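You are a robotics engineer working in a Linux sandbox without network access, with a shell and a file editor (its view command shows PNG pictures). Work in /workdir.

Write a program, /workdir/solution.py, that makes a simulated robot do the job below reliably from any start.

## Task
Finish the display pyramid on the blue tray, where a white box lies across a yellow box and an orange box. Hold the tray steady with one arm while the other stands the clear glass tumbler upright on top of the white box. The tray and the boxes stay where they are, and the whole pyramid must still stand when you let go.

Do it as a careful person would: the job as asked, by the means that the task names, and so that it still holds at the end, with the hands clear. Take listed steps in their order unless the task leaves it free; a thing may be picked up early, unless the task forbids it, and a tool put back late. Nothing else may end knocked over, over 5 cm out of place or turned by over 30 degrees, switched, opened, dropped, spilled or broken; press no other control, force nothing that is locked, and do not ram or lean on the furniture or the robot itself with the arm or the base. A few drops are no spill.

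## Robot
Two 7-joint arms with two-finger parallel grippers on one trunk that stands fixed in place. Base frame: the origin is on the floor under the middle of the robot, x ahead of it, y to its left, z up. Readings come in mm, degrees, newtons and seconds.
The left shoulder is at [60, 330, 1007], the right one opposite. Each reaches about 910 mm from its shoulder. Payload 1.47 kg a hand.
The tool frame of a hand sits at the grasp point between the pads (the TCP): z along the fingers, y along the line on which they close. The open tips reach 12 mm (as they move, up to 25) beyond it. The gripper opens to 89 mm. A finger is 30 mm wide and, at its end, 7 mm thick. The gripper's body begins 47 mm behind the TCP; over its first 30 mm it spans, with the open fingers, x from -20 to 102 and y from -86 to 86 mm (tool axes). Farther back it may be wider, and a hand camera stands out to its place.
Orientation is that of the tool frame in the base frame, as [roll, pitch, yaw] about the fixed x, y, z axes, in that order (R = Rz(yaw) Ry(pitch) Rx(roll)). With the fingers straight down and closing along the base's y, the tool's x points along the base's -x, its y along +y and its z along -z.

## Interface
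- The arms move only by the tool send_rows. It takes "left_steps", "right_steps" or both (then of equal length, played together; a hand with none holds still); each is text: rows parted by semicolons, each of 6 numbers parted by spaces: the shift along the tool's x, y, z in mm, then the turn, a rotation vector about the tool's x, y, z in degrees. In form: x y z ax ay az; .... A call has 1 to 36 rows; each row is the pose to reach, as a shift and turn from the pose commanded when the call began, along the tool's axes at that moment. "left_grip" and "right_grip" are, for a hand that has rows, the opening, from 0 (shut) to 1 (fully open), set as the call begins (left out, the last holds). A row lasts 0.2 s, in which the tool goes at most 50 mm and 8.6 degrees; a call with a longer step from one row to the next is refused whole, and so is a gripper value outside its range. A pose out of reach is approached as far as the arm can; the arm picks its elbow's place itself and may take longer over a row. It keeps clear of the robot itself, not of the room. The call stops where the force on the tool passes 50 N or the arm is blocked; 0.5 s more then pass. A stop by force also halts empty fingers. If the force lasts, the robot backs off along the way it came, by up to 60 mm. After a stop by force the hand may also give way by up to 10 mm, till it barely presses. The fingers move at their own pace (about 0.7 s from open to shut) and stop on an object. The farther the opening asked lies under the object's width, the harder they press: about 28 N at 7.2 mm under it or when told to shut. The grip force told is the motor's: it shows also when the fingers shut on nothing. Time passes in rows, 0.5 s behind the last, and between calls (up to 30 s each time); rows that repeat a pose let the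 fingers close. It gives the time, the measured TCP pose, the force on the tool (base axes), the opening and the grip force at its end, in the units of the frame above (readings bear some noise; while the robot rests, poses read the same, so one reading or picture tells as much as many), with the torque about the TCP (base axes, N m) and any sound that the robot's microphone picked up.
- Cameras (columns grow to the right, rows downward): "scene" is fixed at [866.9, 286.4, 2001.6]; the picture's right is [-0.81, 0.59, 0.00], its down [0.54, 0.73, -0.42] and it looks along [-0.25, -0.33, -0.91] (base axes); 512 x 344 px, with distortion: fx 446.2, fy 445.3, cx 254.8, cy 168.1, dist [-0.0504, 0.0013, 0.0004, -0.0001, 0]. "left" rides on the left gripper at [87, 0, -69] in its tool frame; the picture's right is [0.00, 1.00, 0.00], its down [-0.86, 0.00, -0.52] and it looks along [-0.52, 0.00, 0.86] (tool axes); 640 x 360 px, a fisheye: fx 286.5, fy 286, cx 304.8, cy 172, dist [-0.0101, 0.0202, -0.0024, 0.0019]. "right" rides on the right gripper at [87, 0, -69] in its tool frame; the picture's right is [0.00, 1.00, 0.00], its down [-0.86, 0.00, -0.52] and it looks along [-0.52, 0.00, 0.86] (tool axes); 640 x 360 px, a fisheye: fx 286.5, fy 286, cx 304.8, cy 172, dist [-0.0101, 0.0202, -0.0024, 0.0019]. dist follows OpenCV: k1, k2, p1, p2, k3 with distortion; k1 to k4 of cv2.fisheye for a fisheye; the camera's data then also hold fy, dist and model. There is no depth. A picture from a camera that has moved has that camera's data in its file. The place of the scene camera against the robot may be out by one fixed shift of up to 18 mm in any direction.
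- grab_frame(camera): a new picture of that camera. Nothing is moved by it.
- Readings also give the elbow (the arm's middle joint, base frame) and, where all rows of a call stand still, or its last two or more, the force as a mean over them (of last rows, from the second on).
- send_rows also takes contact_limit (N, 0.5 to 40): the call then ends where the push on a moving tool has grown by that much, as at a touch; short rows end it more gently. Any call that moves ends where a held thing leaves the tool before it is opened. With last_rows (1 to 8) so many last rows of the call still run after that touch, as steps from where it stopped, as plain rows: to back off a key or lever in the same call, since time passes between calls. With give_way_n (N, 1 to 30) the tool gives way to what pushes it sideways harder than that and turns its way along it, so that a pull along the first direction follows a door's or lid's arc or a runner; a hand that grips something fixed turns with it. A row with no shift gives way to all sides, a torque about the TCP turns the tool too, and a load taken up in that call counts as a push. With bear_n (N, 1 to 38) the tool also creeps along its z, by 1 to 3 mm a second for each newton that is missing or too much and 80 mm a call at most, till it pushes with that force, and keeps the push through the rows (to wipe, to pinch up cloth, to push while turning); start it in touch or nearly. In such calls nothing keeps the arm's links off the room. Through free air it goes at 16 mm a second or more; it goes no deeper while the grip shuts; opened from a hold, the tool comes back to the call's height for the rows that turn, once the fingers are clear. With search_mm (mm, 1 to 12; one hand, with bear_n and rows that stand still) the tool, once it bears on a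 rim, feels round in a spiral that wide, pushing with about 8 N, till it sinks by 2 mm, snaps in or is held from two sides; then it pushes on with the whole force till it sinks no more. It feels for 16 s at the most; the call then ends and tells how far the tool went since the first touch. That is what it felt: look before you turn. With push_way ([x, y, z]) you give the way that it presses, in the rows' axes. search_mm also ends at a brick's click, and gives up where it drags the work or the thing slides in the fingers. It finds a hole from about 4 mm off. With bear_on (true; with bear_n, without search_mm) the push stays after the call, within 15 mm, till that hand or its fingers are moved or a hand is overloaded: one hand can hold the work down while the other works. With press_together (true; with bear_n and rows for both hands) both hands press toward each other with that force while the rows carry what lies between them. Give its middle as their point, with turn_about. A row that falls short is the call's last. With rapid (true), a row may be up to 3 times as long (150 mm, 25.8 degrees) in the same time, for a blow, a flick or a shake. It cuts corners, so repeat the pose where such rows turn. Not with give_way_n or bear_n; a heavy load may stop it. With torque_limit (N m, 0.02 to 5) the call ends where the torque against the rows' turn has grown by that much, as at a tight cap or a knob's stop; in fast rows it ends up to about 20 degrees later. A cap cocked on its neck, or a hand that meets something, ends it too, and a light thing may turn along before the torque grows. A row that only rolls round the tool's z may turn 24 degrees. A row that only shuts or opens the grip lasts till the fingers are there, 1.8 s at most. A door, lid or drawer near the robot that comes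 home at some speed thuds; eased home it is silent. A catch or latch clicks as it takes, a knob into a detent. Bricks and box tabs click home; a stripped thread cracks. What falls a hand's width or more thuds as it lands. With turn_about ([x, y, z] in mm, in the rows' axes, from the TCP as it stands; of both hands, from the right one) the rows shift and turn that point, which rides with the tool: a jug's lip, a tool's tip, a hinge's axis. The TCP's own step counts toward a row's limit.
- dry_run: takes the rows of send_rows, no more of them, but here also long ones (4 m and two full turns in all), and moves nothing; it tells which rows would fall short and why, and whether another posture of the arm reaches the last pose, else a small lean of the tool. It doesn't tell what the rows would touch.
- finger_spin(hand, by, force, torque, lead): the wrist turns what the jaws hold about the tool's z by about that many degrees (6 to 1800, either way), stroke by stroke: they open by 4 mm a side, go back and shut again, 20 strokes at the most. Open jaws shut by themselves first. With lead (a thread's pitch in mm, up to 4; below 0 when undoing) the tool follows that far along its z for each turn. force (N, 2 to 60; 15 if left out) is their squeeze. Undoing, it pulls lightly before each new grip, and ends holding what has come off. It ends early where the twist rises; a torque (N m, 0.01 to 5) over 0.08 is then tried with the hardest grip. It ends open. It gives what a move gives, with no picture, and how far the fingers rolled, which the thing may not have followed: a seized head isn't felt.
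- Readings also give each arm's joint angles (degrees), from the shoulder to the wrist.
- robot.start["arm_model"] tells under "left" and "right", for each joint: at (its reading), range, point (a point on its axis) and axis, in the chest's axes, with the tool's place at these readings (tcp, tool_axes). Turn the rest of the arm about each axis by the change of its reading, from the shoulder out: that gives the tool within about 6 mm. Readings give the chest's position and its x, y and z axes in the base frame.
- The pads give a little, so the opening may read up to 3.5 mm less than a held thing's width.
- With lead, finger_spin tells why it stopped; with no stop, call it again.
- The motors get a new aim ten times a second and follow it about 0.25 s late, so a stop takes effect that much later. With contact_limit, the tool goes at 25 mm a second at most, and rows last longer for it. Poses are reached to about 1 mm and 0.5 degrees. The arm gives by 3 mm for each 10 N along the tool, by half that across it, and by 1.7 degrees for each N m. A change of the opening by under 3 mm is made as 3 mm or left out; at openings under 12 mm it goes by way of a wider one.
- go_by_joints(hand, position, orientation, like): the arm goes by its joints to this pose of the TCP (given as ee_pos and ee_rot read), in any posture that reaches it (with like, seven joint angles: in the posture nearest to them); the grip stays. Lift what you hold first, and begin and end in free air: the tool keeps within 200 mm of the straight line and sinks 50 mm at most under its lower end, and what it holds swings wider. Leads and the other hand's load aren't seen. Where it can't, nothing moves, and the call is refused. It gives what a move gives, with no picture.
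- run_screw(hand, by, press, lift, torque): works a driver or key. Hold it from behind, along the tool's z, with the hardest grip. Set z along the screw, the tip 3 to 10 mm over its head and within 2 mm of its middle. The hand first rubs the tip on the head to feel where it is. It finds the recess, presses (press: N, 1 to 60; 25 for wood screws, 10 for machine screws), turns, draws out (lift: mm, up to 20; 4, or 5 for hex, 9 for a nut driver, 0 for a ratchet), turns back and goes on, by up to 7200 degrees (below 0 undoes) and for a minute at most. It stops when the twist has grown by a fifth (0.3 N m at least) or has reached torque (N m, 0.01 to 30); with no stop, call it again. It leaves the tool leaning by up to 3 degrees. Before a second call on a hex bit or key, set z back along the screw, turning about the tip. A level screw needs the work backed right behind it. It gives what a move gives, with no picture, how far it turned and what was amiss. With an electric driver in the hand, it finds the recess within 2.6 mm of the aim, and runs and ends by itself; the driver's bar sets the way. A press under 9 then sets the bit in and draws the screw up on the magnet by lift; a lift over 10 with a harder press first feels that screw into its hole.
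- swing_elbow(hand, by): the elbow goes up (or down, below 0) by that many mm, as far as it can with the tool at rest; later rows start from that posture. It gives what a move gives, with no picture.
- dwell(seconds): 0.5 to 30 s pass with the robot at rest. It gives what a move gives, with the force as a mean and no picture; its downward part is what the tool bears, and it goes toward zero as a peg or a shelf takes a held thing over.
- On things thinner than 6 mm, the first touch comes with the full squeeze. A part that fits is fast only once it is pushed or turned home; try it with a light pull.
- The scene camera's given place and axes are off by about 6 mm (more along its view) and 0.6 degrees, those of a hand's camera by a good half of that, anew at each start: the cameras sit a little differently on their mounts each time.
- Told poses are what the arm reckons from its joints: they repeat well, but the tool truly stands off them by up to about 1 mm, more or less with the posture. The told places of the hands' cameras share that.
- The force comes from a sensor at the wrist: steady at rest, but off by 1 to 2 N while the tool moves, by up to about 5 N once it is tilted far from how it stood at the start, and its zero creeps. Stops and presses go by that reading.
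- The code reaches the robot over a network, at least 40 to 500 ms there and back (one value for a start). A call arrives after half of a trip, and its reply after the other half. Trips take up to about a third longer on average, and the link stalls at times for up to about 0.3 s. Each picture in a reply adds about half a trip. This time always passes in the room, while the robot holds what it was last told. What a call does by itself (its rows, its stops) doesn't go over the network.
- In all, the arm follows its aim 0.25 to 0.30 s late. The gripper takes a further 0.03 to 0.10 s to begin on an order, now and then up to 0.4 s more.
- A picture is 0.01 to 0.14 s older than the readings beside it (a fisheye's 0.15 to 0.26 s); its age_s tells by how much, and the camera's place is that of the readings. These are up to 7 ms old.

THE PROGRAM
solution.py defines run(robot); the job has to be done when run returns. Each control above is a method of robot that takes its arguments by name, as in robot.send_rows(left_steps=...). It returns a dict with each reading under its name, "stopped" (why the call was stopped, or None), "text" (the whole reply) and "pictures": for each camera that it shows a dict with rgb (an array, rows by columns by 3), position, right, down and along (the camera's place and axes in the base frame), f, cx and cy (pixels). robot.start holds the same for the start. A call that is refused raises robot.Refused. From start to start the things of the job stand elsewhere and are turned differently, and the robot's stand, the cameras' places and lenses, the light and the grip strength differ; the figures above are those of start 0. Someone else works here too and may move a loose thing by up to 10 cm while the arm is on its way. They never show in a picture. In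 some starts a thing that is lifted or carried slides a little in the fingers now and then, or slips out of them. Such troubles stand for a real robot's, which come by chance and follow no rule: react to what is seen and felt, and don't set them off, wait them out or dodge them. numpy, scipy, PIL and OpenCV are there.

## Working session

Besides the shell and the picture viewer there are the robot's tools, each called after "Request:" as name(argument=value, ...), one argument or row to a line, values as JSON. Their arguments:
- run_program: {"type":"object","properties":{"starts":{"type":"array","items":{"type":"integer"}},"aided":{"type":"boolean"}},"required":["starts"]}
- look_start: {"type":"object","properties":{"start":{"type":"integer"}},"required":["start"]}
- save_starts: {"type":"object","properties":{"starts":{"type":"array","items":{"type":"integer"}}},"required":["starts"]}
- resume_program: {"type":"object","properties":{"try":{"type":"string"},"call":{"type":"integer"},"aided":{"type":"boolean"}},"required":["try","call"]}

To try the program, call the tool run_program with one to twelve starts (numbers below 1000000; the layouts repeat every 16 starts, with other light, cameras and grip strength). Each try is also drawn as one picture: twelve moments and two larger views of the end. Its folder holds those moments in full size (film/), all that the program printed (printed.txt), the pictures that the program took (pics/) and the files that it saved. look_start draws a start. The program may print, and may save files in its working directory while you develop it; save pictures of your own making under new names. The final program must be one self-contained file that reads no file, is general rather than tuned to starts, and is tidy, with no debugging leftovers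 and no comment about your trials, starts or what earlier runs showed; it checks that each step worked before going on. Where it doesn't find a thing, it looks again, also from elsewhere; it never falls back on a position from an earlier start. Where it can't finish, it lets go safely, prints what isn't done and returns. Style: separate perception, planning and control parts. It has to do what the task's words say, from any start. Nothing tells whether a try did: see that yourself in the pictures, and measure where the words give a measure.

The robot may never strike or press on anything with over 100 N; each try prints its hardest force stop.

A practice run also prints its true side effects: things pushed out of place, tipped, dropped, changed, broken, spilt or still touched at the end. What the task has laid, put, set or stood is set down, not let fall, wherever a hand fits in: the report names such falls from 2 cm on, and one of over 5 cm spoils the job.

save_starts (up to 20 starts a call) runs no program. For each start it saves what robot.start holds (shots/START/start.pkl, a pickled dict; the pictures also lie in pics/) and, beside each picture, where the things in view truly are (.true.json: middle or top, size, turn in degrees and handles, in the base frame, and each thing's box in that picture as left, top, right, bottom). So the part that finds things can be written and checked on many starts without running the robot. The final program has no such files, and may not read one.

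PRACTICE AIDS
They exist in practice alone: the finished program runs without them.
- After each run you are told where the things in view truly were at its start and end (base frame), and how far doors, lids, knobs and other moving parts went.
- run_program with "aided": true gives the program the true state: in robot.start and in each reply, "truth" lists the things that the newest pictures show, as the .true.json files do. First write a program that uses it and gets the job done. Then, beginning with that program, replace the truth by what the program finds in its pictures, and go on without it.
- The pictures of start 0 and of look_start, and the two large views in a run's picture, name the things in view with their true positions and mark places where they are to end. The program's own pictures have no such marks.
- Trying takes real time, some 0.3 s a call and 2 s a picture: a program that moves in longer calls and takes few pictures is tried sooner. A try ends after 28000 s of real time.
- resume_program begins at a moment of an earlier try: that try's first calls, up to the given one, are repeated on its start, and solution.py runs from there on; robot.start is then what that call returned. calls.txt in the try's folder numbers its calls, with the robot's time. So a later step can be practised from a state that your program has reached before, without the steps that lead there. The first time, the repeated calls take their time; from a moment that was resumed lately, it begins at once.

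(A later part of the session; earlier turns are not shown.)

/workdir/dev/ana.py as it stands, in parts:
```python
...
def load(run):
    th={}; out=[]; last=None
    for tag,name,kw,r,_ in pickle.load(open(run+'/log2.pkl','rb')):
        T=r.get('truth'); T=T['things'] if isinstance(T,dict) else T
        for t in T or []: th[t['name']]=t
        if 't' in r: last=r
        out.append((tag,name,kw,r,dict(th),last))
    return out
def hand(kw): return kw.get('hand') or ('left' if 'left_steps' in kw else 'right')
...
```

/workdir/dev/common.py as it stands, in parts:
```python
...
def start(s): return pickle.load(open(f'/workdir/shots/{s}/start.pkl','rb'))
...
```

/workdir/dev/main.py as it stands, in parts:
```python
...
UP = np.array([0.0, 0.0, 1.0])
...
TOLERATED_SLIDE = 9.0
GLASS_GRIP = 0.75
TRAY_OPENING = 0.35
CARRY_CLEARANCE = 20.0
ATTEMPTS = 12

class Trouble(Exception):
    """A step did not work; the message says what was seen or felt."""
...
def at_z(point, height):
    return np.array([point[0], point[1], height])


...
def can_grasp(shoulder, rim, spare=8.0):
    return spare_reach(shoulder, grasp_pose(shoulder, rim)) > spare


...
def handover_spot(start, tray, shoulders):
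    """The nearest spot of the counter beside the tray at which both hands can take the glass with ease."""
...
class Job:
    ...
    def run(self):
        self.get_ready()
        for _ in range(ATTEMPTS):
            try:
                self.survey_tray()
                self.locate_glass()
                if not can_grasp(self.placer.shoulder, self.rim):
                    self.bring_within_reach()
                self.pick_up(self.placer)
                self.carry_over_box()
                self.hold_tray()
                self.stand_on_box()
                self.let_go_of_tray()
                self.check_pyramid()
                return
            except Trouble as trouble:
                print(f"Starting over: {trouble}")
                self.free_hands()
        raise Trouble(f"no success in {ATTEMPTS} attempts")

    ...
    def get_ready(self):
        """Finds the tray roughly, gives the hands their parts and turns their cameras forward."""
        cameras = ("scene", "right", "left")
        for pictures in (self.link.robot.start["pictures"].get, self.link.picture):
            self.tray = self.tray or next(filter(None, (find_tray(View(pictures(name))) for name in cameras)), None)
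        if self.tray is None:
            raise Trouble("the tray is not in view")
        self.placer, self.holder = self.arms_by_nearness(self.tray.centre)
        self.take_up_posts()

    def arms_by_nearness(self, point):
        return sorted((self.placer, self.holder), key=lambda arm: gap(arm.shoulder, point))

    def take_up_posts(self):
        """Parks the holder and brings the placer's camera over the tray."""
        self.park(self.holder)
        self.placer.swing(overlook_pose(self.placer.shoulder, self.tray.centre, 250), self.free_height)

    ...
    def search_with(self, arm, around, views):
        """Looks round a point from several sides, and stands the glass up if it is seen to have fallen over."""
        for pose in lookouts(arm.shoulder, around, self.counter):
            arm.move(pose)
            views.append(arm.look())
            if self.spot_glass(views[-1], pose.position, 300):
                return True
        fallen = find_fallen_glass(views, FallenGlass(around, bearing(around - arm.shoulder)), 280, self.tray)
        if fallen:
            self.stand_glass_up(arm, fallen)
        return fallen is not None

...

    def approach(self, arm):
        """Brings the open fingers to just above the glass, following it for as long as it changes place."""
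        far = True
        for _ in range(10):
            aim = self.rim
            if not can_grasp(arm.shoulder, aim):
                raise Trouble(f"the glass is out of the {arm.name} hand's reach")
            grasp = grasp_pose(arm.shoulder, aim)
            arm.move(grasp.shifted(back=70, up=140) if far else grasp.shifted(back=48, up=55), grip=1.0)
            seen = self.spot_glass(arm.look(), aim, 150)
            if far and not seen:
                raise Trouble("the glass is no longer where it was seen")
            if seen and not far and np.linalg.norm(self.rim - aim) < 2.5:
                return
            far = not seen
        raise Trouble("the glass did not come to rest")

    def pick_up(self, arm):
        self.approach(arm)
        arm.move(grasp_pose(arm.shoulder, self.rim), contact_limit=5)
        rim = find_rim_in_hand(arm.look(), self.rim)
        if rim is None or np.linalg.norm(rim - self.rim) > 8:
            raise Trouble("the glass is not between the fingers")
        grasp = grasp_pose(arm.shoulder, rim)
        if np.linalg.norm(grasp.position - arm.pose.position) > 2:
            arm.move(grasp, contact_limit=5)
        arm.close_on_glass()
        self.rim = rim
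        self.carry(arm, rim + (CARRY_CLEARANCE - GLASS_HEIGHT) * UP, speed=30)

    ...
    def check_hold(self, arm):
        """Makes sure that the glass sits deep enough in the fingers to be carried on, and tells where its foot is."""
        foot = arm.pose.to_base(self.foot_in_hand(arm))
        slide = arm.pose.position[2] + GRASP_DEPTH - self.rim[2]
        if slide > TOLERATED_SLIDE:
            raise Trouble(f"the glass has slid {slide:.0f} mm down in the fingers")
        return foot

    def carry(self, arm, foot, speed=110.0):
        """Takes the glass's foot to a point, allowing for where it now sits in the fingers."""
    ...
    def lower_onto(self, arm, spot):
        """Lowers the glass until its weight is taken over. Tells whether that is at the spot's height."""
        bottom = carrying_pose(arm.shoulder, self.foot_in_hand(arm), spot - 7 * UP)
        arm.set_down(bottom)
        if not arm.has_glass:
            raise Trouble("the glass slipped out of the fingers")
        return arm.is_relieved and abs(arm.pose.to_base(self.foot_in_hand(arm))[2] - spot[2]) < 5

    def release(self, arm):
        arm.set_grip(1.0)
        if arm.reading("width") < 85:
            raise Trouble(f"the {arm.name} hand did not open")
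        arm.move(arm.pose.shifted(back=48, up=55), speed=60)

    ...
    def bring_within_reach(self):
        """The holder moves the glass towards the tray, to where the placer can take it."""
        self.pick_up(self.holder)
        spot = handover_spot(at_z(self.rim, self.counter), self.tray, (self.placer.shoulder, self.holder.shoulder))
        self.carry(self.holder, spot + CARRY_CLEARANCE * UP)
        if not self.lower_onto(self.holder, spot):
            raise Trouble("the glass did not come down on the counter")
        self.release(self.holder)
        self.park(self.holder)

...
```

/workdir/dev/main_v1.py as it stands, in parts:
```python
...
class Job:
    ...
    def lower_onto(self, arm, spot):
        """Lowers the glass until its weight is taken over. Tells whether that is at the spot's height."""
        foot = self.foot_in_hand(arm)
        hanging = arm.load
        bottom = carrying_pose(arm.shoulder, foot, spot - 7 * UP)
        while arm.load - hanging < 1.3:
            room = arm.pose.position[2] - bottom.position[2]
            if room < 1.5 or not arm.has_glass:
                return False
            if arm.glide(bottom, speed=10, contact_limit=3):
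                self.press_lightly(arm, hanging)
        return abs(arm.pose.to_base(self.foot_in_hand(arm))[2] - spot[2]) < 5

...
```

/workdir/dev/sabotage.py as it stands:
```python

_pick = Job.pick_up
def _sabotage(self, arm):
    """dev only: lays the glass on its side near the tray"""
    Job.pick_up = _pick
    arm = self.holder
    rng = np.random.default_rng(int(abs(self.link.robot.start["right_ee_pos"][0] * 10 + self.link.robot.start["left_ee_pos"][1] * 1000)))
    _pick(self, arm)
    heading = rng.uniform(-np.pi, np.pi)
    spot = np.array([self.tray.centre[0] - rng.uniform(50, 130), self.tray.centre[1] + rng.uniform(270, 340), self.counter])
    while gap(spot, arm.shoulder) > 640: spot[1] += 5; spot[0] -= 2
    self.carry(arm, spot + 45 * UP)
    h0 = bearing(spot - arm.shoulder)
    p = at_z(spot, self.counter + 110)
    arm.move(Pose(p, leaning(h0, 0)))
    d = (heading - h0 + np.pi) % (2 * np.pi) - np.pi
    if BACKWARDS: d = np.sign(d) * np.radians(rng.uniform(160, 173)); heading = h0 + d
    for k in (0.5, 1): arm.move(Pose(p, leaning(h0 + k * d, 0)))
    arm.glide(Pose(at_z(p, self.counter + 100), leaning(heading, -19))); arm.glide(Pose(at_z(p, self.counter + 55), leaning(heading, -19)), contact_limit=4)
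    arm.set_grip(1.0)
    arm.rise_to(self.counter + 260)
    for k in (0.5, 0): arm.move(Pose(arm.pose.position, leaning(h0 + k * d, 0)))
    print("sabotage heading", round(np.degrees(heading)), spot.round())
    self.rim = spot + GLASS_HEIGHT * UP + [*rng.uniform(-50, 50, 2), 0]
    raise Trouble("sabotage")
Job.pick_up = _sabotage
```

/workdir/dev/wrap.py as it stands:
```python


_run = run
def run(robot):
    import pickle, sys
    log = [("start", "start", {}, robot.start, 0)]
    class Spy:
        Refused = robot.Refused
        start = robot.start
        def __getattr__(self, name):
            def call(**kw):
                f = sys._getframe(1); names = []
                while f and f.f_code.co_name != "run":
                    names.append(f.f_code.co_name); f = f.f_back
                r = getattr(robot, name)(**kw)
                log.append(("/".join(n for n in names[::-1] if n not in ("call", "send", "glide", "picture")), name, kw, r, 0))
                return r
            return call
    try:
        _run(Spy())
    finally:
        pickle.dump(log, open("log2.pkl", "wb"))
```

```bash
cd /workdir && python dev/ana.py 013 | cut -c1-1500; python dev/ana.py f runs/013_start12 28 60
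```

```text
013_start0 242s end [ 1. -1. 64.] tray [0. 0. 0.] | slid@_sabotage [-17.9   5.8  45. ]; slid@_sabotage [ 1.6 -2.9 -6. ]; slid@_sabotage [-5.2  6.  19. ]; STOP@_sabotage stopped in row 2 (left hand): the force on the tool changed ; LOST@set_grip from z773.0 to [629. 112. 758.] tilt 87; slid@stand_glass_up [  2.3 -11.5 -15. ]; slid@stand_glass_up [  7.8  -7.8 -18. ]; slid@stand_glass_up [  8.6  -4.5 -18. ]; slid@stand_glass_up [  9.6  -2.1 -17. ]; slid@stand_glass_up [  9.3   1.2 -17. ]; slid@stand_glass_up [ 9.9  2.9 12. ]; moved@approach [-48. -31.   0.]
     > sabotage heading -193 [646.  98. 721.]
     > Starting over: sabotage
     > The glass has fallen over and is stood up again.
013_start7 238s end [-5. -1. 64.] tray [0. 0. 0.] | moved@approach [67.  7.  0.]; slid@_sabotage [-20.2   6.1  44. ]; slid@_sabotage [ 3.4 -2.4 -5. ]; slid@_sabotage [-6.   2.8 15. ]; STOP@_sabotage stopped in row 2 (left hand): the force on the tool changed ; LOST@set_grip from z774.0 to [610. 137. 758.] tilt 87; slid@stand_glass_up [  1.3  -9.1 -13. ]; slid@stand_glass_up [  6.3  -7.  -17. ]; slid@stand_glass_up [  8.1  -5.1 -18. ]; slid@stand_glass_up [  8.9  -1.7 -17. ]; slid@stand_glass_up [  9.9   0.4 -17. ]; slid@stand_glass_up [8.4 3.6 7. ]; slid@carry_over_box [-2.3 -3.3  4. ]
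     > sabotage heading 144 [630. 121. 722.]
     > Starting over: sabotage
     > The glass has fallen over and is stood up again.
013_start12 96s end [-29. 347.  25.] tray [0. 0. 0.] | slid@_sabotage [-12.9 -31.8   7. ]; slid@_sabotage [-32.9  20.7  31. ]; slid@_sabotage [ 15.6 -11.1 -25. ]; slid@_sabotage [-7.4  7.1  5. ]; STOP@_sabotage stopped in row 1 (left hand): the force on the tool changed ; LOST@set_grip from z773.0 to [721. 227. 766.] tilt 0
     > sabotage heading -174 [670. 235. 720.]
     > Starting over: sabotage
     > Starting over: the glass is out of the right hand's reach
     > Starting over: the glass is out of the right hand's reach
     > Starting over: the glass is out of the right hand's reach
     > Not done: the glass is not known to stand on the white box (no success in 4 attempts).
013_start15 344s end [-88. 266.  25.] tray [0. 0. 0.] | slid@_sabotage [-17.6   5.5  44. ]; slid@_sabotage [-4.8  3.9 18. ]; STOP@_sabotage stopped in row 2 (left hand): the force on the tool changed ; LOST@set_grip from z771.0 to [669. 210. 757.] tilt 87; slid@stand_glass_up [  2.  -10.6 -15. ]; slid@stand_glass_up [  7.6  -8.6 -21. ]; slid@stand_glass_up [  7.6  -4.4 -18. ]; slid@stand_glass_up [ 10.7  -2.3 -18. ]; slid@stand_glass_up [  9.1   1.8 -12. ]; slid@stand_glass_up [ 6.8  5.3 17. ]; slid@carry_over_box [  4.  -22.2   3. ]; LOST@carry_over_box from z786.0 to [668. 182. 759.] tilt 85; moved@set_grip [-3.  4. -1.]; slid@stand_glass_up [  2.6 -10.7 -16. ]; slid@stand_glass_up [  5.4  -5.8 -17. ]; slid@stand_glass_up [  6.5  -4.8 -17. ]; slid@stand_glass_up [  8.3  -2.1 -17. ]; slid@stand_glass_up [  8.8  -0.1 -16. ]; slid@stand_glass_up [7.4 2.7 9. ]; slid@carry_over_box [  5.3 -22.    4. ]
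     > sabotage heading 158 [688. 213. 719.]
     > Starting over: sabotage
     > The glass has fallen over and is stood up again.
     > Starting over: the glass has slid 22 mm down in the fingers
     > Starting over: stopped in row 6 (right hand): the held thing left the tool; the commanded pose is now the measured one
     > The glass has fallen over and is stood up again.
     > Starting over: the glass has slid 23 mm down in the fingers
     > Not done: the glass is not known to stand on the white box (no success in 4 attempts).
28 61.9 ree_hands/take_up_posts/park/swing l [389.9, 420.1, 1070.4] Fz -0.1 w 88.8 T [721.0, 227.0, 766.0] 0  
29 63.4 _hands/take_up_posts/swing/rise_to r [649.2, -128.3, 1030.1] Fz -0.04 w 88.8 T [721.0, 227.0, 766.0] 0  
30 64.4 free_hands/take_up_posts/swing r [668.3, -127.7, 1005.5] Fz -0.3 w 88.8 T [721.0, 227.0, 766.0] 0  
31 65.9 survey_tray/move r [668.1, -127.9, 1005.2] Fz -0.04 w 88.8 T [721.0, 227.0, 766.0] 0  
34 70.1 pick_up/approach/move r [651.2, 181.2, 932.6] Fz -0.32 w 88.8 T [721.0, 227.0, 766.0] 0  
36 71.3 ree_hands/take_up_posts/park/swing l [390.1, 420.1, 1070.2] Fz -0.1 w 88.8 T [721.0, 227.0, 766.0] 0  
37 73.2 _hands/take_up_posts/swing/rise_to r [651.0, 181.5, 1030.3] Fz -0.13 w 88.8 T [721.0, 227.0, 766.0] 0  
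38 74.8 free_hands/take_up_posts/swing r [667.7, -129.6, 1005.2] Fz 0.1 w 88.8 T [721.0, 227.0, 766.0] 0  
39 76.3 survey_tray/move r [669.8, -126.0, 1004.9] Fz 0.14 w 88.8 T [721.0, 227.0, 766.0] 0  
42 80.5 pick_up/approach/move r [652.3, 182.0, 931.1] Fz -0.38 w 88.8 T [721.0, 227.0, 766.0] 0  
44 81.8 ree_hands/take_up_posts/park/swing l [390.0, 420.2, 1070.2] Fz -0.1 w 88.8 T [721.0, 227.0, 766.0] 0  
45 83.6 _hands/take_up_posts/swing/rise_to r [652.7, 181.4, 1029.8] Fz -0.3 w 88.8 T [721.0, 227.0, 766.0] 0  
46 85.3 free_hands/take_up_posts/swing r [667.5, -127.8, 1004.9] Fz -0.3 w 88.8 T [721.0, 227.0, 766.0] 0  
47 86.8 survey_tray/move r [668.2, -128.3, 1004.9] Fz 0.02 w 88.8 T [721.0, 227.0, 766.0] 0  
50 91.0 pick_up/approach/move r [651.0, 181.4, 932.2] Fz -0.54 w 88.8 T [721.0, 227.0, 766.0] 0  
52 92.2 ree_hands/take_up_posts/park/swing l [390.0, 420.1, 1070.2] Fz 0.0 w 88.8 T [721.0, 227.0, 766.0] 0  
53 94.1 _hands/take_up_posts/swing/rise_to r [650.9, 181.3, 1030.5] Fz -0.47 w 88.8 T [721.0, 227.0, 766.0] 0  
54 95.9 free_hands/take_up_posts/swing r [668.0, -129.0, 1005.3] Fz 0.2 w 88.8 T [721.0, 227.0, 766.0] 0  
```

```bash
cd /workdir && python dev/ana.py f runs/013_start15 68 175 | cut -c1-190
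```

```text
68 150.0 earch_with/stand_glass_up/set_down l [646.7, 220.4, 797.6] Fz 0.2 w 78.8 T [664.0, 217.0, 774.0] 19  (left hand): the force on the tool changed by as muc 
69 151.6 th/stand_glass_up/release/set_grip l [646.0, 220.7, 797.5] Fz 0.58 w 88.7 T [675.0, 209.0, 766.0] 0  
70 154.1 h_with/stand_glass_up/release/move l [599.3, 229.6, 853.0] Fz 0.35 w 88.7 T [675.0, 209.0, 766.0] 0  
72 156.9 locate_glass/park/swing/rise_to l [600.4, 229.0, 1028.4] Fz 0.52 w 88.7 T [675.0, 209.0, 766.0] 0  
73 159.5 locate_glass/park/swing l [390.0, 419.6, 1068.6] Fz 0.0 w 88.7 T [675.0, 209.0, 766.0] 0  
74 165.1 pick_up/approach/move r [622.1, 161.2, 930.3] Fz 0.09 w 88.7 T [675.0, 209.0, 766.0] 0  
76 167.3 pick_up/approach/move r [638.0, 175.1, 845.9] Fz 0.04 w 88.7 T [675.0, 209.0, 766.0] 0  
78 171.6 pick_up/move r [674.3, 208.5, 790.5] Fz 0.21 w 88.7 T [675.0, 209.0, 766.0] 0  
80 173.6 pick_up/close_on_glass/set_grip r [674.5, 208.3, 790.8] Fz 0.46 w 78.8 T [675.0, 210.0, 766.0] 0  
82 175.9 pick_up/carry/move r [673.7, 207.7, 810.8] Fz -2.62 w 78.8 T [675.0, 209.0, 786.0] 0  
85 178.9 carry_over_box/carry/move r [713.1, 89.2, 814.0] Fz 2.84 w 79.6 T [717.0, 94.0, 767.0] 3  
87 181.9 free_hands/let_go/set_grip r [713.1, 88.3, 814.2] Fz -0.23 w 88.7 T [716.0, 95.0, 766.0] 0  
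88 184.1 free_hands/let_go r [695.3, 77.9, 870.4] Fz 0.15 w 88.7 T [716.0, 95.0, 766.0] 0  
89 186.3 free_hands/let_go/rise_to r [696.4, 77.7, 1029.2] Fz 0.2 w 88.7 T [716.0, 95.0, 766.0] 0  
90 187.2 ree_hands/take_up_posts/park/swing l [390.0, 419.6, 1068.6] Fz -0.3 w 88.7 T [716.0, 95.0, 766.0] 0  
91 189.6 free_hands/take_up_posts/swing r [714.0, -169.8, 1004.1] Fz 0.4 w 88.7 T [716.0, 95.0, 766.0] 0  
92 191.8 survey_tray/move r [713.5, -173.1, 1004.0] Fz 0.21 w 88.7 T [716.0, 95.0, 766.0] 0  
95 195.3 pick_up/approach/move r [662.9, 54.1, 930.1] Fz 0.04 w 88.7 T [716.0, 95.0, 766.0] 0  
97 197.4 pick_up/approach/move r [673.7, 67.2, 846.2] Fz 0.02 w 88.7 T [716.0, 95.0, 766.0] 0  
99 201.8 pick_up/move r [714.9, 93.3, 790.1] Fz 0.08 w 88.7 T [716.0, 95.0, 766.0] 0  
101 203.9 pick_up/close_on_glass/set_grip r [714.6, 93.6, 790.6] Fz 0.76 w 79.2 T [716.0, 94.0, 766.0] 0  
103 206.2 pick_up/carry/move r [714.7, 94.3, 810.7] Fz -2.52 w 79.2 T [716.0, 95.0, 786.0] 0  
106 208.8 carry_over_box/carry/move r [714.7, 94.2, 859.4] Fz -0.31 w 66.9 T [668.0, 182.0, 759.0] 85 (right hand): the held thing left the tool; the comma 
107 210.5 free_hands/let_go/set_grip r [714.7, 94.2, 859.1] Fz 0.3 w 88.7 T [665.0, 186.0, 758.0] 87  
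108 212.7 free_hands/let_go r [697.4, 83.2, 919.3] Fz -0.02 w 88.7 T [665.0, 186.0, 758.0] 87  
109 214.5 free_hands/let_go/rise_to r [697.9, 83.8, 1028.9] Fz 0.17 w 88.7 T [665.0, 186.0, 758.0] 87  
110 215.3 ree_hands/take_up_posts/park/swing l [390.0, 419.6, 1068.6] Fz 0.1 w 88.7 T [665.0, 186.0, 758.0] 87  
111 216.7 free_hands/take_up_posts/swing r [713.8, -171.0, 1004.0] Fz 0.0 w 88.7 T [665.0, 186.0, 758.0] 87  
112 218.1 survey_tray/move r [713.6, -171.5, 1003.6] Fz 0.07 w 88.7 T [665.0, 186.0, 758.0] 87  
117 221.6 locate_glass/park/swing/rise_to r [714.0, -171.6, 1028.7] Fz 0.29 w 88.7 T [665.0, 186.0, 758.0] 87  
118 223.8 locate_glass/park/swing r [389.7, -420.0, 1069.0] Fz 0.1 w 88.7 T [665.0, 186.0, 758.0] 87  
119 227.6 locate_glass/search_with/move l [616.4, 130.0, 1019.0] Fz 0.94 w 88.7 T [665.0, 186.0, 758.0] 87  
121 230.5 locate_glass/search_with/move l [609.4, 299.9, 1019.3] Fz 0.37 w 88.7 T [665.0, 186.0, 758.0] 87  
123 234.6 locate_glass/search_with/move l [627.1, -47.4, 1018.0] Fz 1.44 w 88.7 T [665.0, 186.0, 758.0] 87  
125 239.9 locate_glass/search_with/move l [614.3, 468.8, 1018.4] Fz -0.26 w 88.7 T [665.0, 186.0, 758.0] 87  
127 246.5 locate_glass/search_with/move l [640.3, -233.3, 1016.5] Fz 1.84 w 88.7 T [665.0, 186.0, 758.0] 87  
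129 251.1 locate_glass/search_with/move l [451.0, 141.0, 1018.1] Fz 1.16 w 88.7 T [665.0, 186.0, 758.0] 87  
131 255.0 locate_glass/search_with/move l [760.6, 213.4, 1020.3] Fz 0.57 w 88.7 T [665.0, 186.0, 758.0] 87  
133 257.8 locate_glass/search_with/move l [768.6, 34.2, 1018.7] Fz 1.1 w 88.7 T [665.0, 186.0, 758.0] 87  
135 266.9 tand_glass_up/approach_fallen/move l [588.0, 206.1, 947.9] Fz 0.72 w 88.7 T [665.0, 186.0, 758.0] 87  
136 271.1 tand_glass_up/approach_fallen/move l [587.1, 204.5, 949.1] Fz 0.36 w 88.7 T [665.0, 186.0, 758.0] 87  
137 274.9 tand_glass_up/approach_fallen/move l [653.7, 208.6, 921.0] Fz 1.34 w 88.7 T [665.0, 186.0, 758.0] 87  
138 276.6 tand_glass_up/approach_fallen/move l [653.5, 209.5, 850.2] Fz 1.12 w 88.7 T [665.0, 186.0, 758.0] 87  
140 278.4 ss/search_with/stand_glass_up/move l [653.3, 209.2, 851.6] Fz 1.23 w 88.7 T [665.0, 186.0, 758.0] 87  
141 283.1 ss/search_with/stand_glass_up/move l [653.9, 208.6, 760.7] Fz 1.24 w 88.7 T [665.0, 186.0, 758.0] 87  
142 284.7 d_glass_up/close_on_glass/set_grip l [653.8, 208.7, 760.9] Fz 1.58 w 78.1 T [666.0, 186.0, 757.0] 87  
143 286.2 ss/search_with/stand_glass_up/move l [653.9, 209.8, 780.6] Fz 0.05 w 77.5 T [666.0, 190.0, 766.0] 71  
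144 287.6 ss/search_with/stand_glass_up/move l [653.6, 209.3, 780.5] Fz 2.45 w 77.5 T [666.0, 189.0, 766.0] 72  
145 290.0 ss/search_with/stand_glass_up/move l [653.5, 208.3, 797.3] Fz -2.25 w 77.5 T [656.0, 190.0, 777.0] 55  
146 292.5 ss/search_with/stand_glass_up/move l [652.9, 209.7, 812.1] Fz -3.09 w 77.5 T [650.0, 198.0, 787.0] 38  
147 294.9 ss/search_with/stand_glass_up/move l [653.6, 208.7, 818.2] Fz -3.34 w 77.5 T [652.0, 205.0, 791.0] 21  
148 297.4 ss/search_with/stand_glass_up/move l [653.5, 209.6, 819.3] Fz -2.84 w 77.5 T [659.0, 209.0, 792.0] 5  
149 301.5 ss/search_with/stand_glass_up/move l [652.9, 208.5, 810.6] Fz -1.83 w 77.5 T [665.0, 205.0, 786.0] 14  
150 304.1 earch_with/stand_glass_up/set_down l [653.4, 209.1, 796.7] Fz 0.5 w 77.5 T [665.0, 205.0, 772.0] 12  (left hand): the force on the tool changed by as muc 
151 305.8 th/stand_glass_up/release/set_grip l [653.4, 209.1, 796.7] Fz 0.77 w 88.7 T [675.0, 201.0, 766.0] 0  
152 308.2 h_with/stand_glass_up/release/move l [606.3, 218.5, 851.2] Fz 0.76 w 88.7 T [675.0, 201.0, 766.0] 0  
154 311.2 locate_glass/park/swing/rise_to l [606.1, 218.3, 1029.6] Fz 0.78 w 88.7 T [675.0, 201.0, 766.0] 0  
155 314.8 locate_glass/park/swing l [389.7, 419.8, 1068.3] Fz -0.1 w 88.7 T [675.0, 201.0, 766.0] 0  
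156 320.4 pick_up/approach/move r [621.8, 153.9, 931.0] Fz 0.3 w 88.7 T [675.0, 201.0, 766.0] 0  
158 322.6 pick_up/approach/move r [636.4, 167.8, 845.8] Fz 0.25 w 88.7 T [675.0, 201.0, 766.0] 0  
160 326.9 pick_up/move r [674.8, 199.5, 791.1] Fz 0.1 w 88.7 T [675.0, 201.0, 766.0] 0  
162 329.0 pick_up/close_on_glass/set_grip r [674.5, 199.8, 791.5] Fz 0.52 w 77.1 T [676.0, 201.0, 766.0] 0  
164 331.3 pick_up/carry/move r [673.8, 200.2, 810.7] Fz -2.27 w 77.1 T [675.0, 201.0, 785.0] 0  
167 334.4 carry_over_box/carry/move r [711.0, 88.7, 815.7] Fz 3.44 w 78.1 T [715.0, 95.0, 768.0] 4  
169 337.4 free_hands/let_go/set_grip r [710.7, 88.9, 815.5] Fz -0.05 w 88.7 T [713.0, 97.0, 766.0] 0  
170 339.7 free_hands/let_go r [694.4, 76.8, 871.3] Fz 0.21 w 88.7 T [712.0, 96.0, 766.0] 0  
171 341.9 free_hands/let_go/rise_to r [694.9, 76.6, 1028.7] Fz 0.18 w 88.7 T [712.0, 96.0, 766.0] 0  
172 342.8 ree_hands/take_up_posts/park/swing l [390.1, 419.8, 1068.5] Fz -0.1 w 88.7 T [712.0, 96.0, 766.0] 0  
173 344.4 free_hands/take_up_posts/swing r [714.1, -173.5, 1003.5] Fz -0.7 w 88.7 T [712.0, 96.0, 766.0] 0  
```

```bash
cd /workdir && cp dev/main.py dev/main_v4.py && python - <<'EOF'
p='dev/main.py'; s=open(p).read()
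def rep(a,b):
    global s
    assert s.count(a)==1,(s.count(a),a)
    s=s.replace(a,b)
rep('GLASS_GRIP = 0.75','GLASS_GRIP = 0.82')
rep('''                if not can_grasp(self.placer.shoulder, self.rim):
                    self.bring_within_reach()
                self.pick_up(self.placer)
''','''                self.fetch_glass()
''')
rep('''    def approach(self, arm):
        """Brings the open fingers to just above the glass, following it for as long as it changes place."""
''','''    def fetch_glass(self):
        """The placer takes the glass; where it cannot reach it, the holder first moves it nearer."""
        if not self.approach(self.placer):
            self.bring_within_reach()
            if not self.approach(self.placer):
                raise Trouble("the glass is out of reach again")
        self.pick_up(self.placer)

    def approach(self, arm):
        """Follows the glass until the open fingers are just above it. Tells whether it is within reach."""
''')
rep('''                raise Trouble(f"the glass is out of the {arm.name} hand's reach")
''','''                return False
''')
rep('''< 2.5:
                return
''','''< 2.5:
                return True
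''')
rep('''    def pick_up(self, arm):
        self.approach(arm)
''','''    def pick_up(self, arm):
''')
rep('''        self.pick_up(self.holder)
''','''        self.take_up_posts()
        if not self.approach(self.holder):
            raise Trouble("the glass is out of both hands' reach")
        self.pick_up(self.holder)
''')
open(p,'w').write(s)

s=open('dev/sabotage.py').read()
s=s.replace("_pick = Job.pick_up\ndef _sabotage(self, arm):","_fetch = Job.fetch_glass\ndef _sabotage(self):").replace("    Job.pick_up = _pick\n","    Job.fetch_glass = _fetch\n").replace("    _pick(self, arm)\n","    self.approach(arm); self.pick_up(arm)\n").replace("Job.pick_up = _sabotage","Job.fetch_glass = _sabotage")
open('dev/sabotage.py','w').write(s)
EOF
cat > dev/shove.py <<'EOF'


_fetch = Job.fetch_glass
def _far(self):
    """dev only: the left arm first stands the glass at the edge of, or beyond, the right arm's reach"""
    Job.fetch_glass = _fetch
    arm = self.holder
    self.approach(arm); self.pick_up(arm)
    spot = {0: (721, 227), 1: (770, 200), 2: (735, 215)}[int(self.link.robot.start["right_ee_pos"][0] * 10) % 3]
    spot = np.array([*spot, self.counter])
    self.carry(arm, spot + 20 * UP); self.lower_onto(arm, spot); self.release(arm)
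    raise Trouble("test set-up")
Job.fetch_glass = _far
EOF
(sed 's/^ATTEMPTS = 12/ATTEMPTS = 6/' dev/main.py; cat dev/shove.py dev/wrap.py) > solution.py && python -c "import solution"; awk 'length>120{print FILENAME": "FNR": "length}' dev/main.py
```

```text
(no output)
```

Request:
run_program(
  starts=[12,15,2],
  aided=true,
)

```text
start 12: the program ran to its end; ended at 150 s after 98 calls; force stops 0; side effects: none; picture: runs/014_start12/film.png
truly, at the start (base frame, mm): stock tray middle [750.0, -100.0, 737.0], turned -90.0 degrees; tumbler middle [570.0, 345.0, 766.0], turned -108.0 degrees; valve box middle [750.0, -120.0, 741.0], turned 0.0 degrees; box of 30 mm screws middle [690.0, -30.0, 745.0], turned -90.0 degrees; valve box lid middle [750.0, -123.0, 758.0], turned to -0.0 degrees (shut 0.0, open 170.0); paper bag middle [660.0, 500.0, 796.0]
truly, at the end (base frame, mm): stock tray middle [750.0, -100.0, 737.0], turned -90.0 degrees; tumbler middle [750.0, -120.0, 805.0], turned -138.0 degrees; valve box middle [750.0, -120.0, 741.0], turned 0.0 degrees; valve box lid middle [750.0, -123.0, 758.0], turned to -0.0 degrees (shut 0.0, open 170.0); box of 30 mm screws middle [690.0, -30.0, 745.0], turned -90.0 degrees; box of 40 mm screws middle [810.0, -30.0, 745.0], turned -90.0 degrees; paper bag middle [660.0, 500.0, 796.0]; lid middle [650.0, -550.0, 930.0], turned -90.0 degrees
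truly, parts that move: valve box lid turns from 0 (shut) to 170 (open) degrees: -0 at the start, -0 to -0 on the way, -0 at the end; kitchen scale tare button slides from 0 (shut) to 2 (open) mm: -0 at the start, -0 to -0 on the way, -0 at the end; angle valve handle turns from 0 (shut) to 90 (open) degrees: 0 at the start, 0 to 0 on the way, 0 at the end
Starting over: test set-up
Done: the glass stands upright on the white box, and both hands are clear.

start 15: the program ran to its end; ended at 146 s after 98 calls; force stops 0; side effects: none; picture: runs/014_start15/film.png
truly, at the start (base frame, mm): stock tray middle [800.0, -150.0, 737.0], turned -90.0 degrees; tumbler middle [634.0, 263.0, 766.0], turned 20.0 degrees; valve box middle [800.0, -170.0, 741.0], turned 0.0 degrees
truly, at the end (base frame, mm): stock tray middle [800.0, -150.0, 737.0], turned -90.0 degrees; tumbler middle [793.0, -170.0, 805.0], turned -14.0 degrees; valve box middle [800.0, -170.0, 741.0], turned 0.0 degrees; valve box lid middle [800.0, -173.0, 758.0], turned to -0.0 degrees (shut 0.0, open 170.0); box of 30 mm screws middle [740.0, -80.0, 745.0], turned -90.0 degrees; box of 40 mm screws middle [860.0, -80.0, 745.0], turned -90.0 degrees; lid middle [700.0, -600.0, 930.0], turned -90.0 degrees; paper bag middle [710.0, 450.0, 796.0]
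truly, parts that move: valve box lid turns from 0 (shut) to 170 (open) degrees: -0 at the start, -0 to -0 on the way, -0 at the end; kitchen scale tare button slides from 0 (shut) to 2 (open) mm: -0 at the start, -0 to -0 on the way, -0 at the end
Starting over: test set-up
Done: the glass stands upright on the white box, and both hands are clear.

start 2: the program ran to its end; ended at 144 s after 93 calls; force stops 0; side effects: none; picture: runs/014_start2/film.png
truly, at the start (base frame, mm): stock tray middle [750.0, -150.0, 737.0], turned -90.0 degrees; tumbler middle [696.0, 193.0, 766.0], turned -64.0 degrees; valve box middle [750.0, -170.0, 741.0], turned 0.0 degrees; paper bag middle [660.0, 450.0, 796.0]; box of 30 mm screws middle [690.0, -80.0, 745.0], turned -90.0 degrees; kitchen scale tare button middle [824.0, 335.0, 739.0], slid to -0.0 (shut 0.0, open 2.0); valve box lid middle [750.0, -173.0, 758.0], turned to -0.0 degrees (shut 0.0, open 170.0); box of 40 mm screws middle [810.0, -80.0, 745.0], turned -90.0 degrees
truly, at the end (base frame, mm): stock tray middle [750.0, -150.0, 737.0], turned -90.0 degrees; tumbler middle [749.0, -171.0, 805.0], turned -91.0 degrees; valve box middle [750.0, -170.0, 741.0], turned 0.0 degrees; valve box lid middle [750.0, -173.0, 758.0], turned to -0.0 degrees (shut 0.0, open 170.0); box of 30 mm screws middle [690.0, -80.0, 745.0], turned -90.0 degrees; box of 40 mm screws middle [810.0, -80.0, 745.0], turned -90.0 degrees; paper bag middle [660.0, 450.0, 796.0]; lid middle [650.0, -600.0, 930.0], turned -90.0 degrees
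truly, parts that move: kitchen scale tare button slides from 0 (shut) to 2 (open) mm: -0 at the start, -0 to -0 on the way, -0 at the end; valve box lid turns from 0 (shut) to 170 (open) degrees: -0 at the start, -0 to -0 on the way, -0 at the end
Starting over: test set-up
Done: the glass stands upright on the white box, and both hands are clear.
```

```bash
cd /workdir && python dev/ana.py 014 | cut -c1-600; python dev/t9.py 014; python dev/ana.py f runs/014_start15 55 98 | cut -c1-190; python - <<'EOF'
import sys; sys.path.insert(0,'dev')
from ana import *
for run in glob.glob('runs/014_*'):
    print(run,[(r[hand(kw)+'_width'],r[hand(kw)+'_gripper_force']) for tag,name,kw,r,th,last in load(run) if 'close_on_glass' in tag])
EOF
```

```text
014_start2 144s end [-1. -1. 64.] tray [0. 0. 0.] | 
     > Starting over: test set-up
014_start12 150s end [ 0.  0. 64.] tray [0. 0. 0.] | moved@approach [ 87. -30.   0.]; slid@_far [ 1.9 -5.6  2. ]; slid@pick_up [ -0.5 -21.5   0. ]; slid@bring_within_reach [ 0.2 -3.4  1. ]
     > Starting over: test set-up
014_start15 146s end [-7.  0. 64.] tray [0. 0. 0.] | slid@_far [-15.4 -20.2   2. ]
     > Starting over: test set-up
014_start12 S 1,0 0.98 | 2,-0 0.56 | 3,0 0.62 | [pinch 666 err +0.4 box [0. 0.] tray 0] | 3,-0 0.60
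014_start15 S -1,-0 0.99 | 0,0 0.54 | 0,0 0.71 | 4,9 0.28 | [pinch 715 err -0.2 box [0. 0.] tray 0] | 5,10 0.25 | 0,0 0.62
/014_start2 S -1,-1 0.98 | 0,-0 0.58 | 1,-1 0.47 | [pinch 666 err +0.4 box [0. 0.] tray 0] | 1,-0 0.44
56 89.0 fetch_glass/pick_up/move r [711.3, 102.5, 790.6] Fz 0.0 w 88.7 T [712.0, 104.0, 766.0] 0  
58 91.5 ss/pick_up/close_on_glass/set_grip r [711.2, 102.6, 790.8] Fz 0.19 w 78.5 T [712.0, 103.0, 766.0] 0  
60 93.8 fetch_glass/pick_up/carry/move r [711.3, 103.1, 810.4] Fz -2.67 w 78.5 T [712.0, 104.0, 785.0] 0  
63 96.5 carry_over_box/carry/move r [711.6, 103.4, 858.8] Fz -2.8 w 77.5 T [713.0, 105.0, 833.0] 2  
66 101.3 carry_over_box/carry/move r [794.8, -170.5, 860.7] Fz -2.5 w 77.1 T [796.0, -170.0, 833.0] 2  
69 103.9 ollow_box/lift_a_little/carry/move r [792.5, -171.5, 878.3] Fz -2.62 w 77.1 T [793.0, -171.0, 850.0] 3  
72 106.9 over_box/hover_over_box/carry/move r [795.6, -170.8, 847.1] Fz -2.72 w 77.1 T [796.0, -171.0, 819.0] 3  
73 112.5 hold_tray/move l [690.5, 30.1, 886.6] Fz 0.0 w 31.2 T [796.0, -171.0, 819.0] 3  
75 114.5 hold_tray/move l [714.5, 28.0, 793.0] Fz -0.08 w 31.2 T [796.0, -171.0, 819.0] 3  
77 117.1 hold_tray/move l [715.0, 28.2, 757.7] Fz -0.03 w 31.2 T [796.0, -171.0, 819.0] 3  
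78 118.9 hold_tray/set_grip l [715.1, 28.3, 757.7] Fz 0.27 w 3.2 T [796.0, -171.0, 819.0] 3  
81 121.6 ollow_box/lift_a_little/carry/move r [792.3, -172.1, 865.2] Fz -2.66 w 77.1 T [793.0, -172.0, 837.0] 3  
84 124.2 d_on_box/hover_over_box/carry/move r [795.2, -171.4, 847.3] Fz -2.55 w 77.1 T [796.0, -171.0, 819.0] 3  
86 127.0 stand_on_box/lower_onto/set_down r [796.2, -170.8, 834.4] Fz -2.2 w 77.1 T [797.0, -170.0, 806.0] 3 (right hand): the force on the tool changed by as muc 
87 128.2 stand_on_box/lower_onto/set_down r [795.5, -170.5, 834.2] Fz -1.43 w 77.1 T [796.0, -170.0, 806.0] 3  
88 129.4 stand_on_box/lower_onto/set_down r [795.4, -170.4, 834.1] Fz -0.77 w 77.1 T [796.0, -170.0, 806.0] 3  
90 131.5 stand_on_box/release/set_grip r [795.4, -170.8, 833.3] Fz -0.11 w 88.7 T [793.0, -170.0, 805.0] 0  
91 133.9 stand_on_box/release/move r [748.7, -181.0, 888.7] Fz -0.08 w 88.7 T [793.0, -170.0, 805.0] 0  
92 135.6 stand_on_box/move r [723.9, -186.4, 948.2] Fz -0.08 w 88.7 T [793.0, -170.0, 805.0] 0  
93 137.2 let_go_of_tray/set_grip l [715.1, 28.3, 757.7] Fz 0.12 w 30.8 T [793.0, -170.0, 805.0] 0  
94 139.1 let_go_of_tray/move l [714.3, 28.0, 818.1] Fz -0.03 w 30.8 T [793.0, -170.0, 805.0] 0  
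95 141.7 let_go_of_tray/park/swing/rise_to l [714.8, 28.4, 1028.5] Fz -0.05 w 30.8 T [793.0, -170.0, 805.0] 0  
96 144.2 let_go_of_tray/park/swing l [389.8, 420.5, 1069.0] Fz -0.4 w 30.8 T [793.0, -170.0, 805.0] 0  
98 146.2 check_pyramid/move r [702.9, -191.2, 1038.4] Fz -0.03 w 88.7 T [793.0, -170.0, 805.0] 0  
runs/014_start2 [(77.2, 19.2), (77.2, 18.6), (77.2, 19.2)]
runs/014_start15 [(77.1, 20.7), (78.8, 20.0), (78.5, 21.6)]
runs/014_start12 [(77.6, 17.2), (77.2, 16.7), (77.2, 17.0)]
```

```bash
cd /workdir && python - <<'EOF'
p='dev/main.py'; s=open(p).read()
a='''        spot = handover_spot(at_z(self.rim, self.counter), self.tray, (self.placer.shoulder, self.holder.shoulder))
'''
assert a in s
s=s.replace(a,'''        foot = self.check_hold(self.holder)
        spot = handover_spot(at_z(foot, self.counter), self.tray, (self.placer.shoulder, self.holder.shoulder))
''')
open(p,'w').write(s)
EOF
cat dev/main.py dev/wrap.py > solution.py && python -c "import solution"; python - <<'EOF'
import sys; sys.path.insert(0,'/workdir/dev')
from ana import *
for run in sorted(glob.glob('/workdir/runs/01[13]_*')):
    print(run,[(r[hand(kw)+'_width'],r[hand(kw)+'_gripper_force']) for tag,name,kw,r,th,last in load(run) if 'close_on_glass' in tag])
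EOF
```

```text
/workdir/runs/011_start0 [(79.3, 27.4)]
/workdir/runs/011_start15 [(77.1, 20.2), (77.5, 21.4)]
/workdir/runs/011_start2 [(77.2, 23.2)]
/workdir/runs/011_start4 [(79.2, 27.5)]
/workdir/runs/011_start5 [(78.5, 20.7), (78.5, 21.4)]
/workdir/runs/011_start6 [(78.7, 28.2)]
/workdir/runs/013_start0 [(77.2, 27.2), (79.3, 28.0), (79.3, 28.1)]
/workdir/runs/013_start12 [(78.8, 27.9)]
/workdir/runs/013_start15 [(77.1, 21.0), (78.8, 20.9), (78.8, 20.9), (79.2, 21.3), (78.1, 20.6), (77.1, 20.5)]
/workdir/runs/013_start7 [(79.2, 28.1), (78.8, 27.7), (77.1, 27.1)]
```

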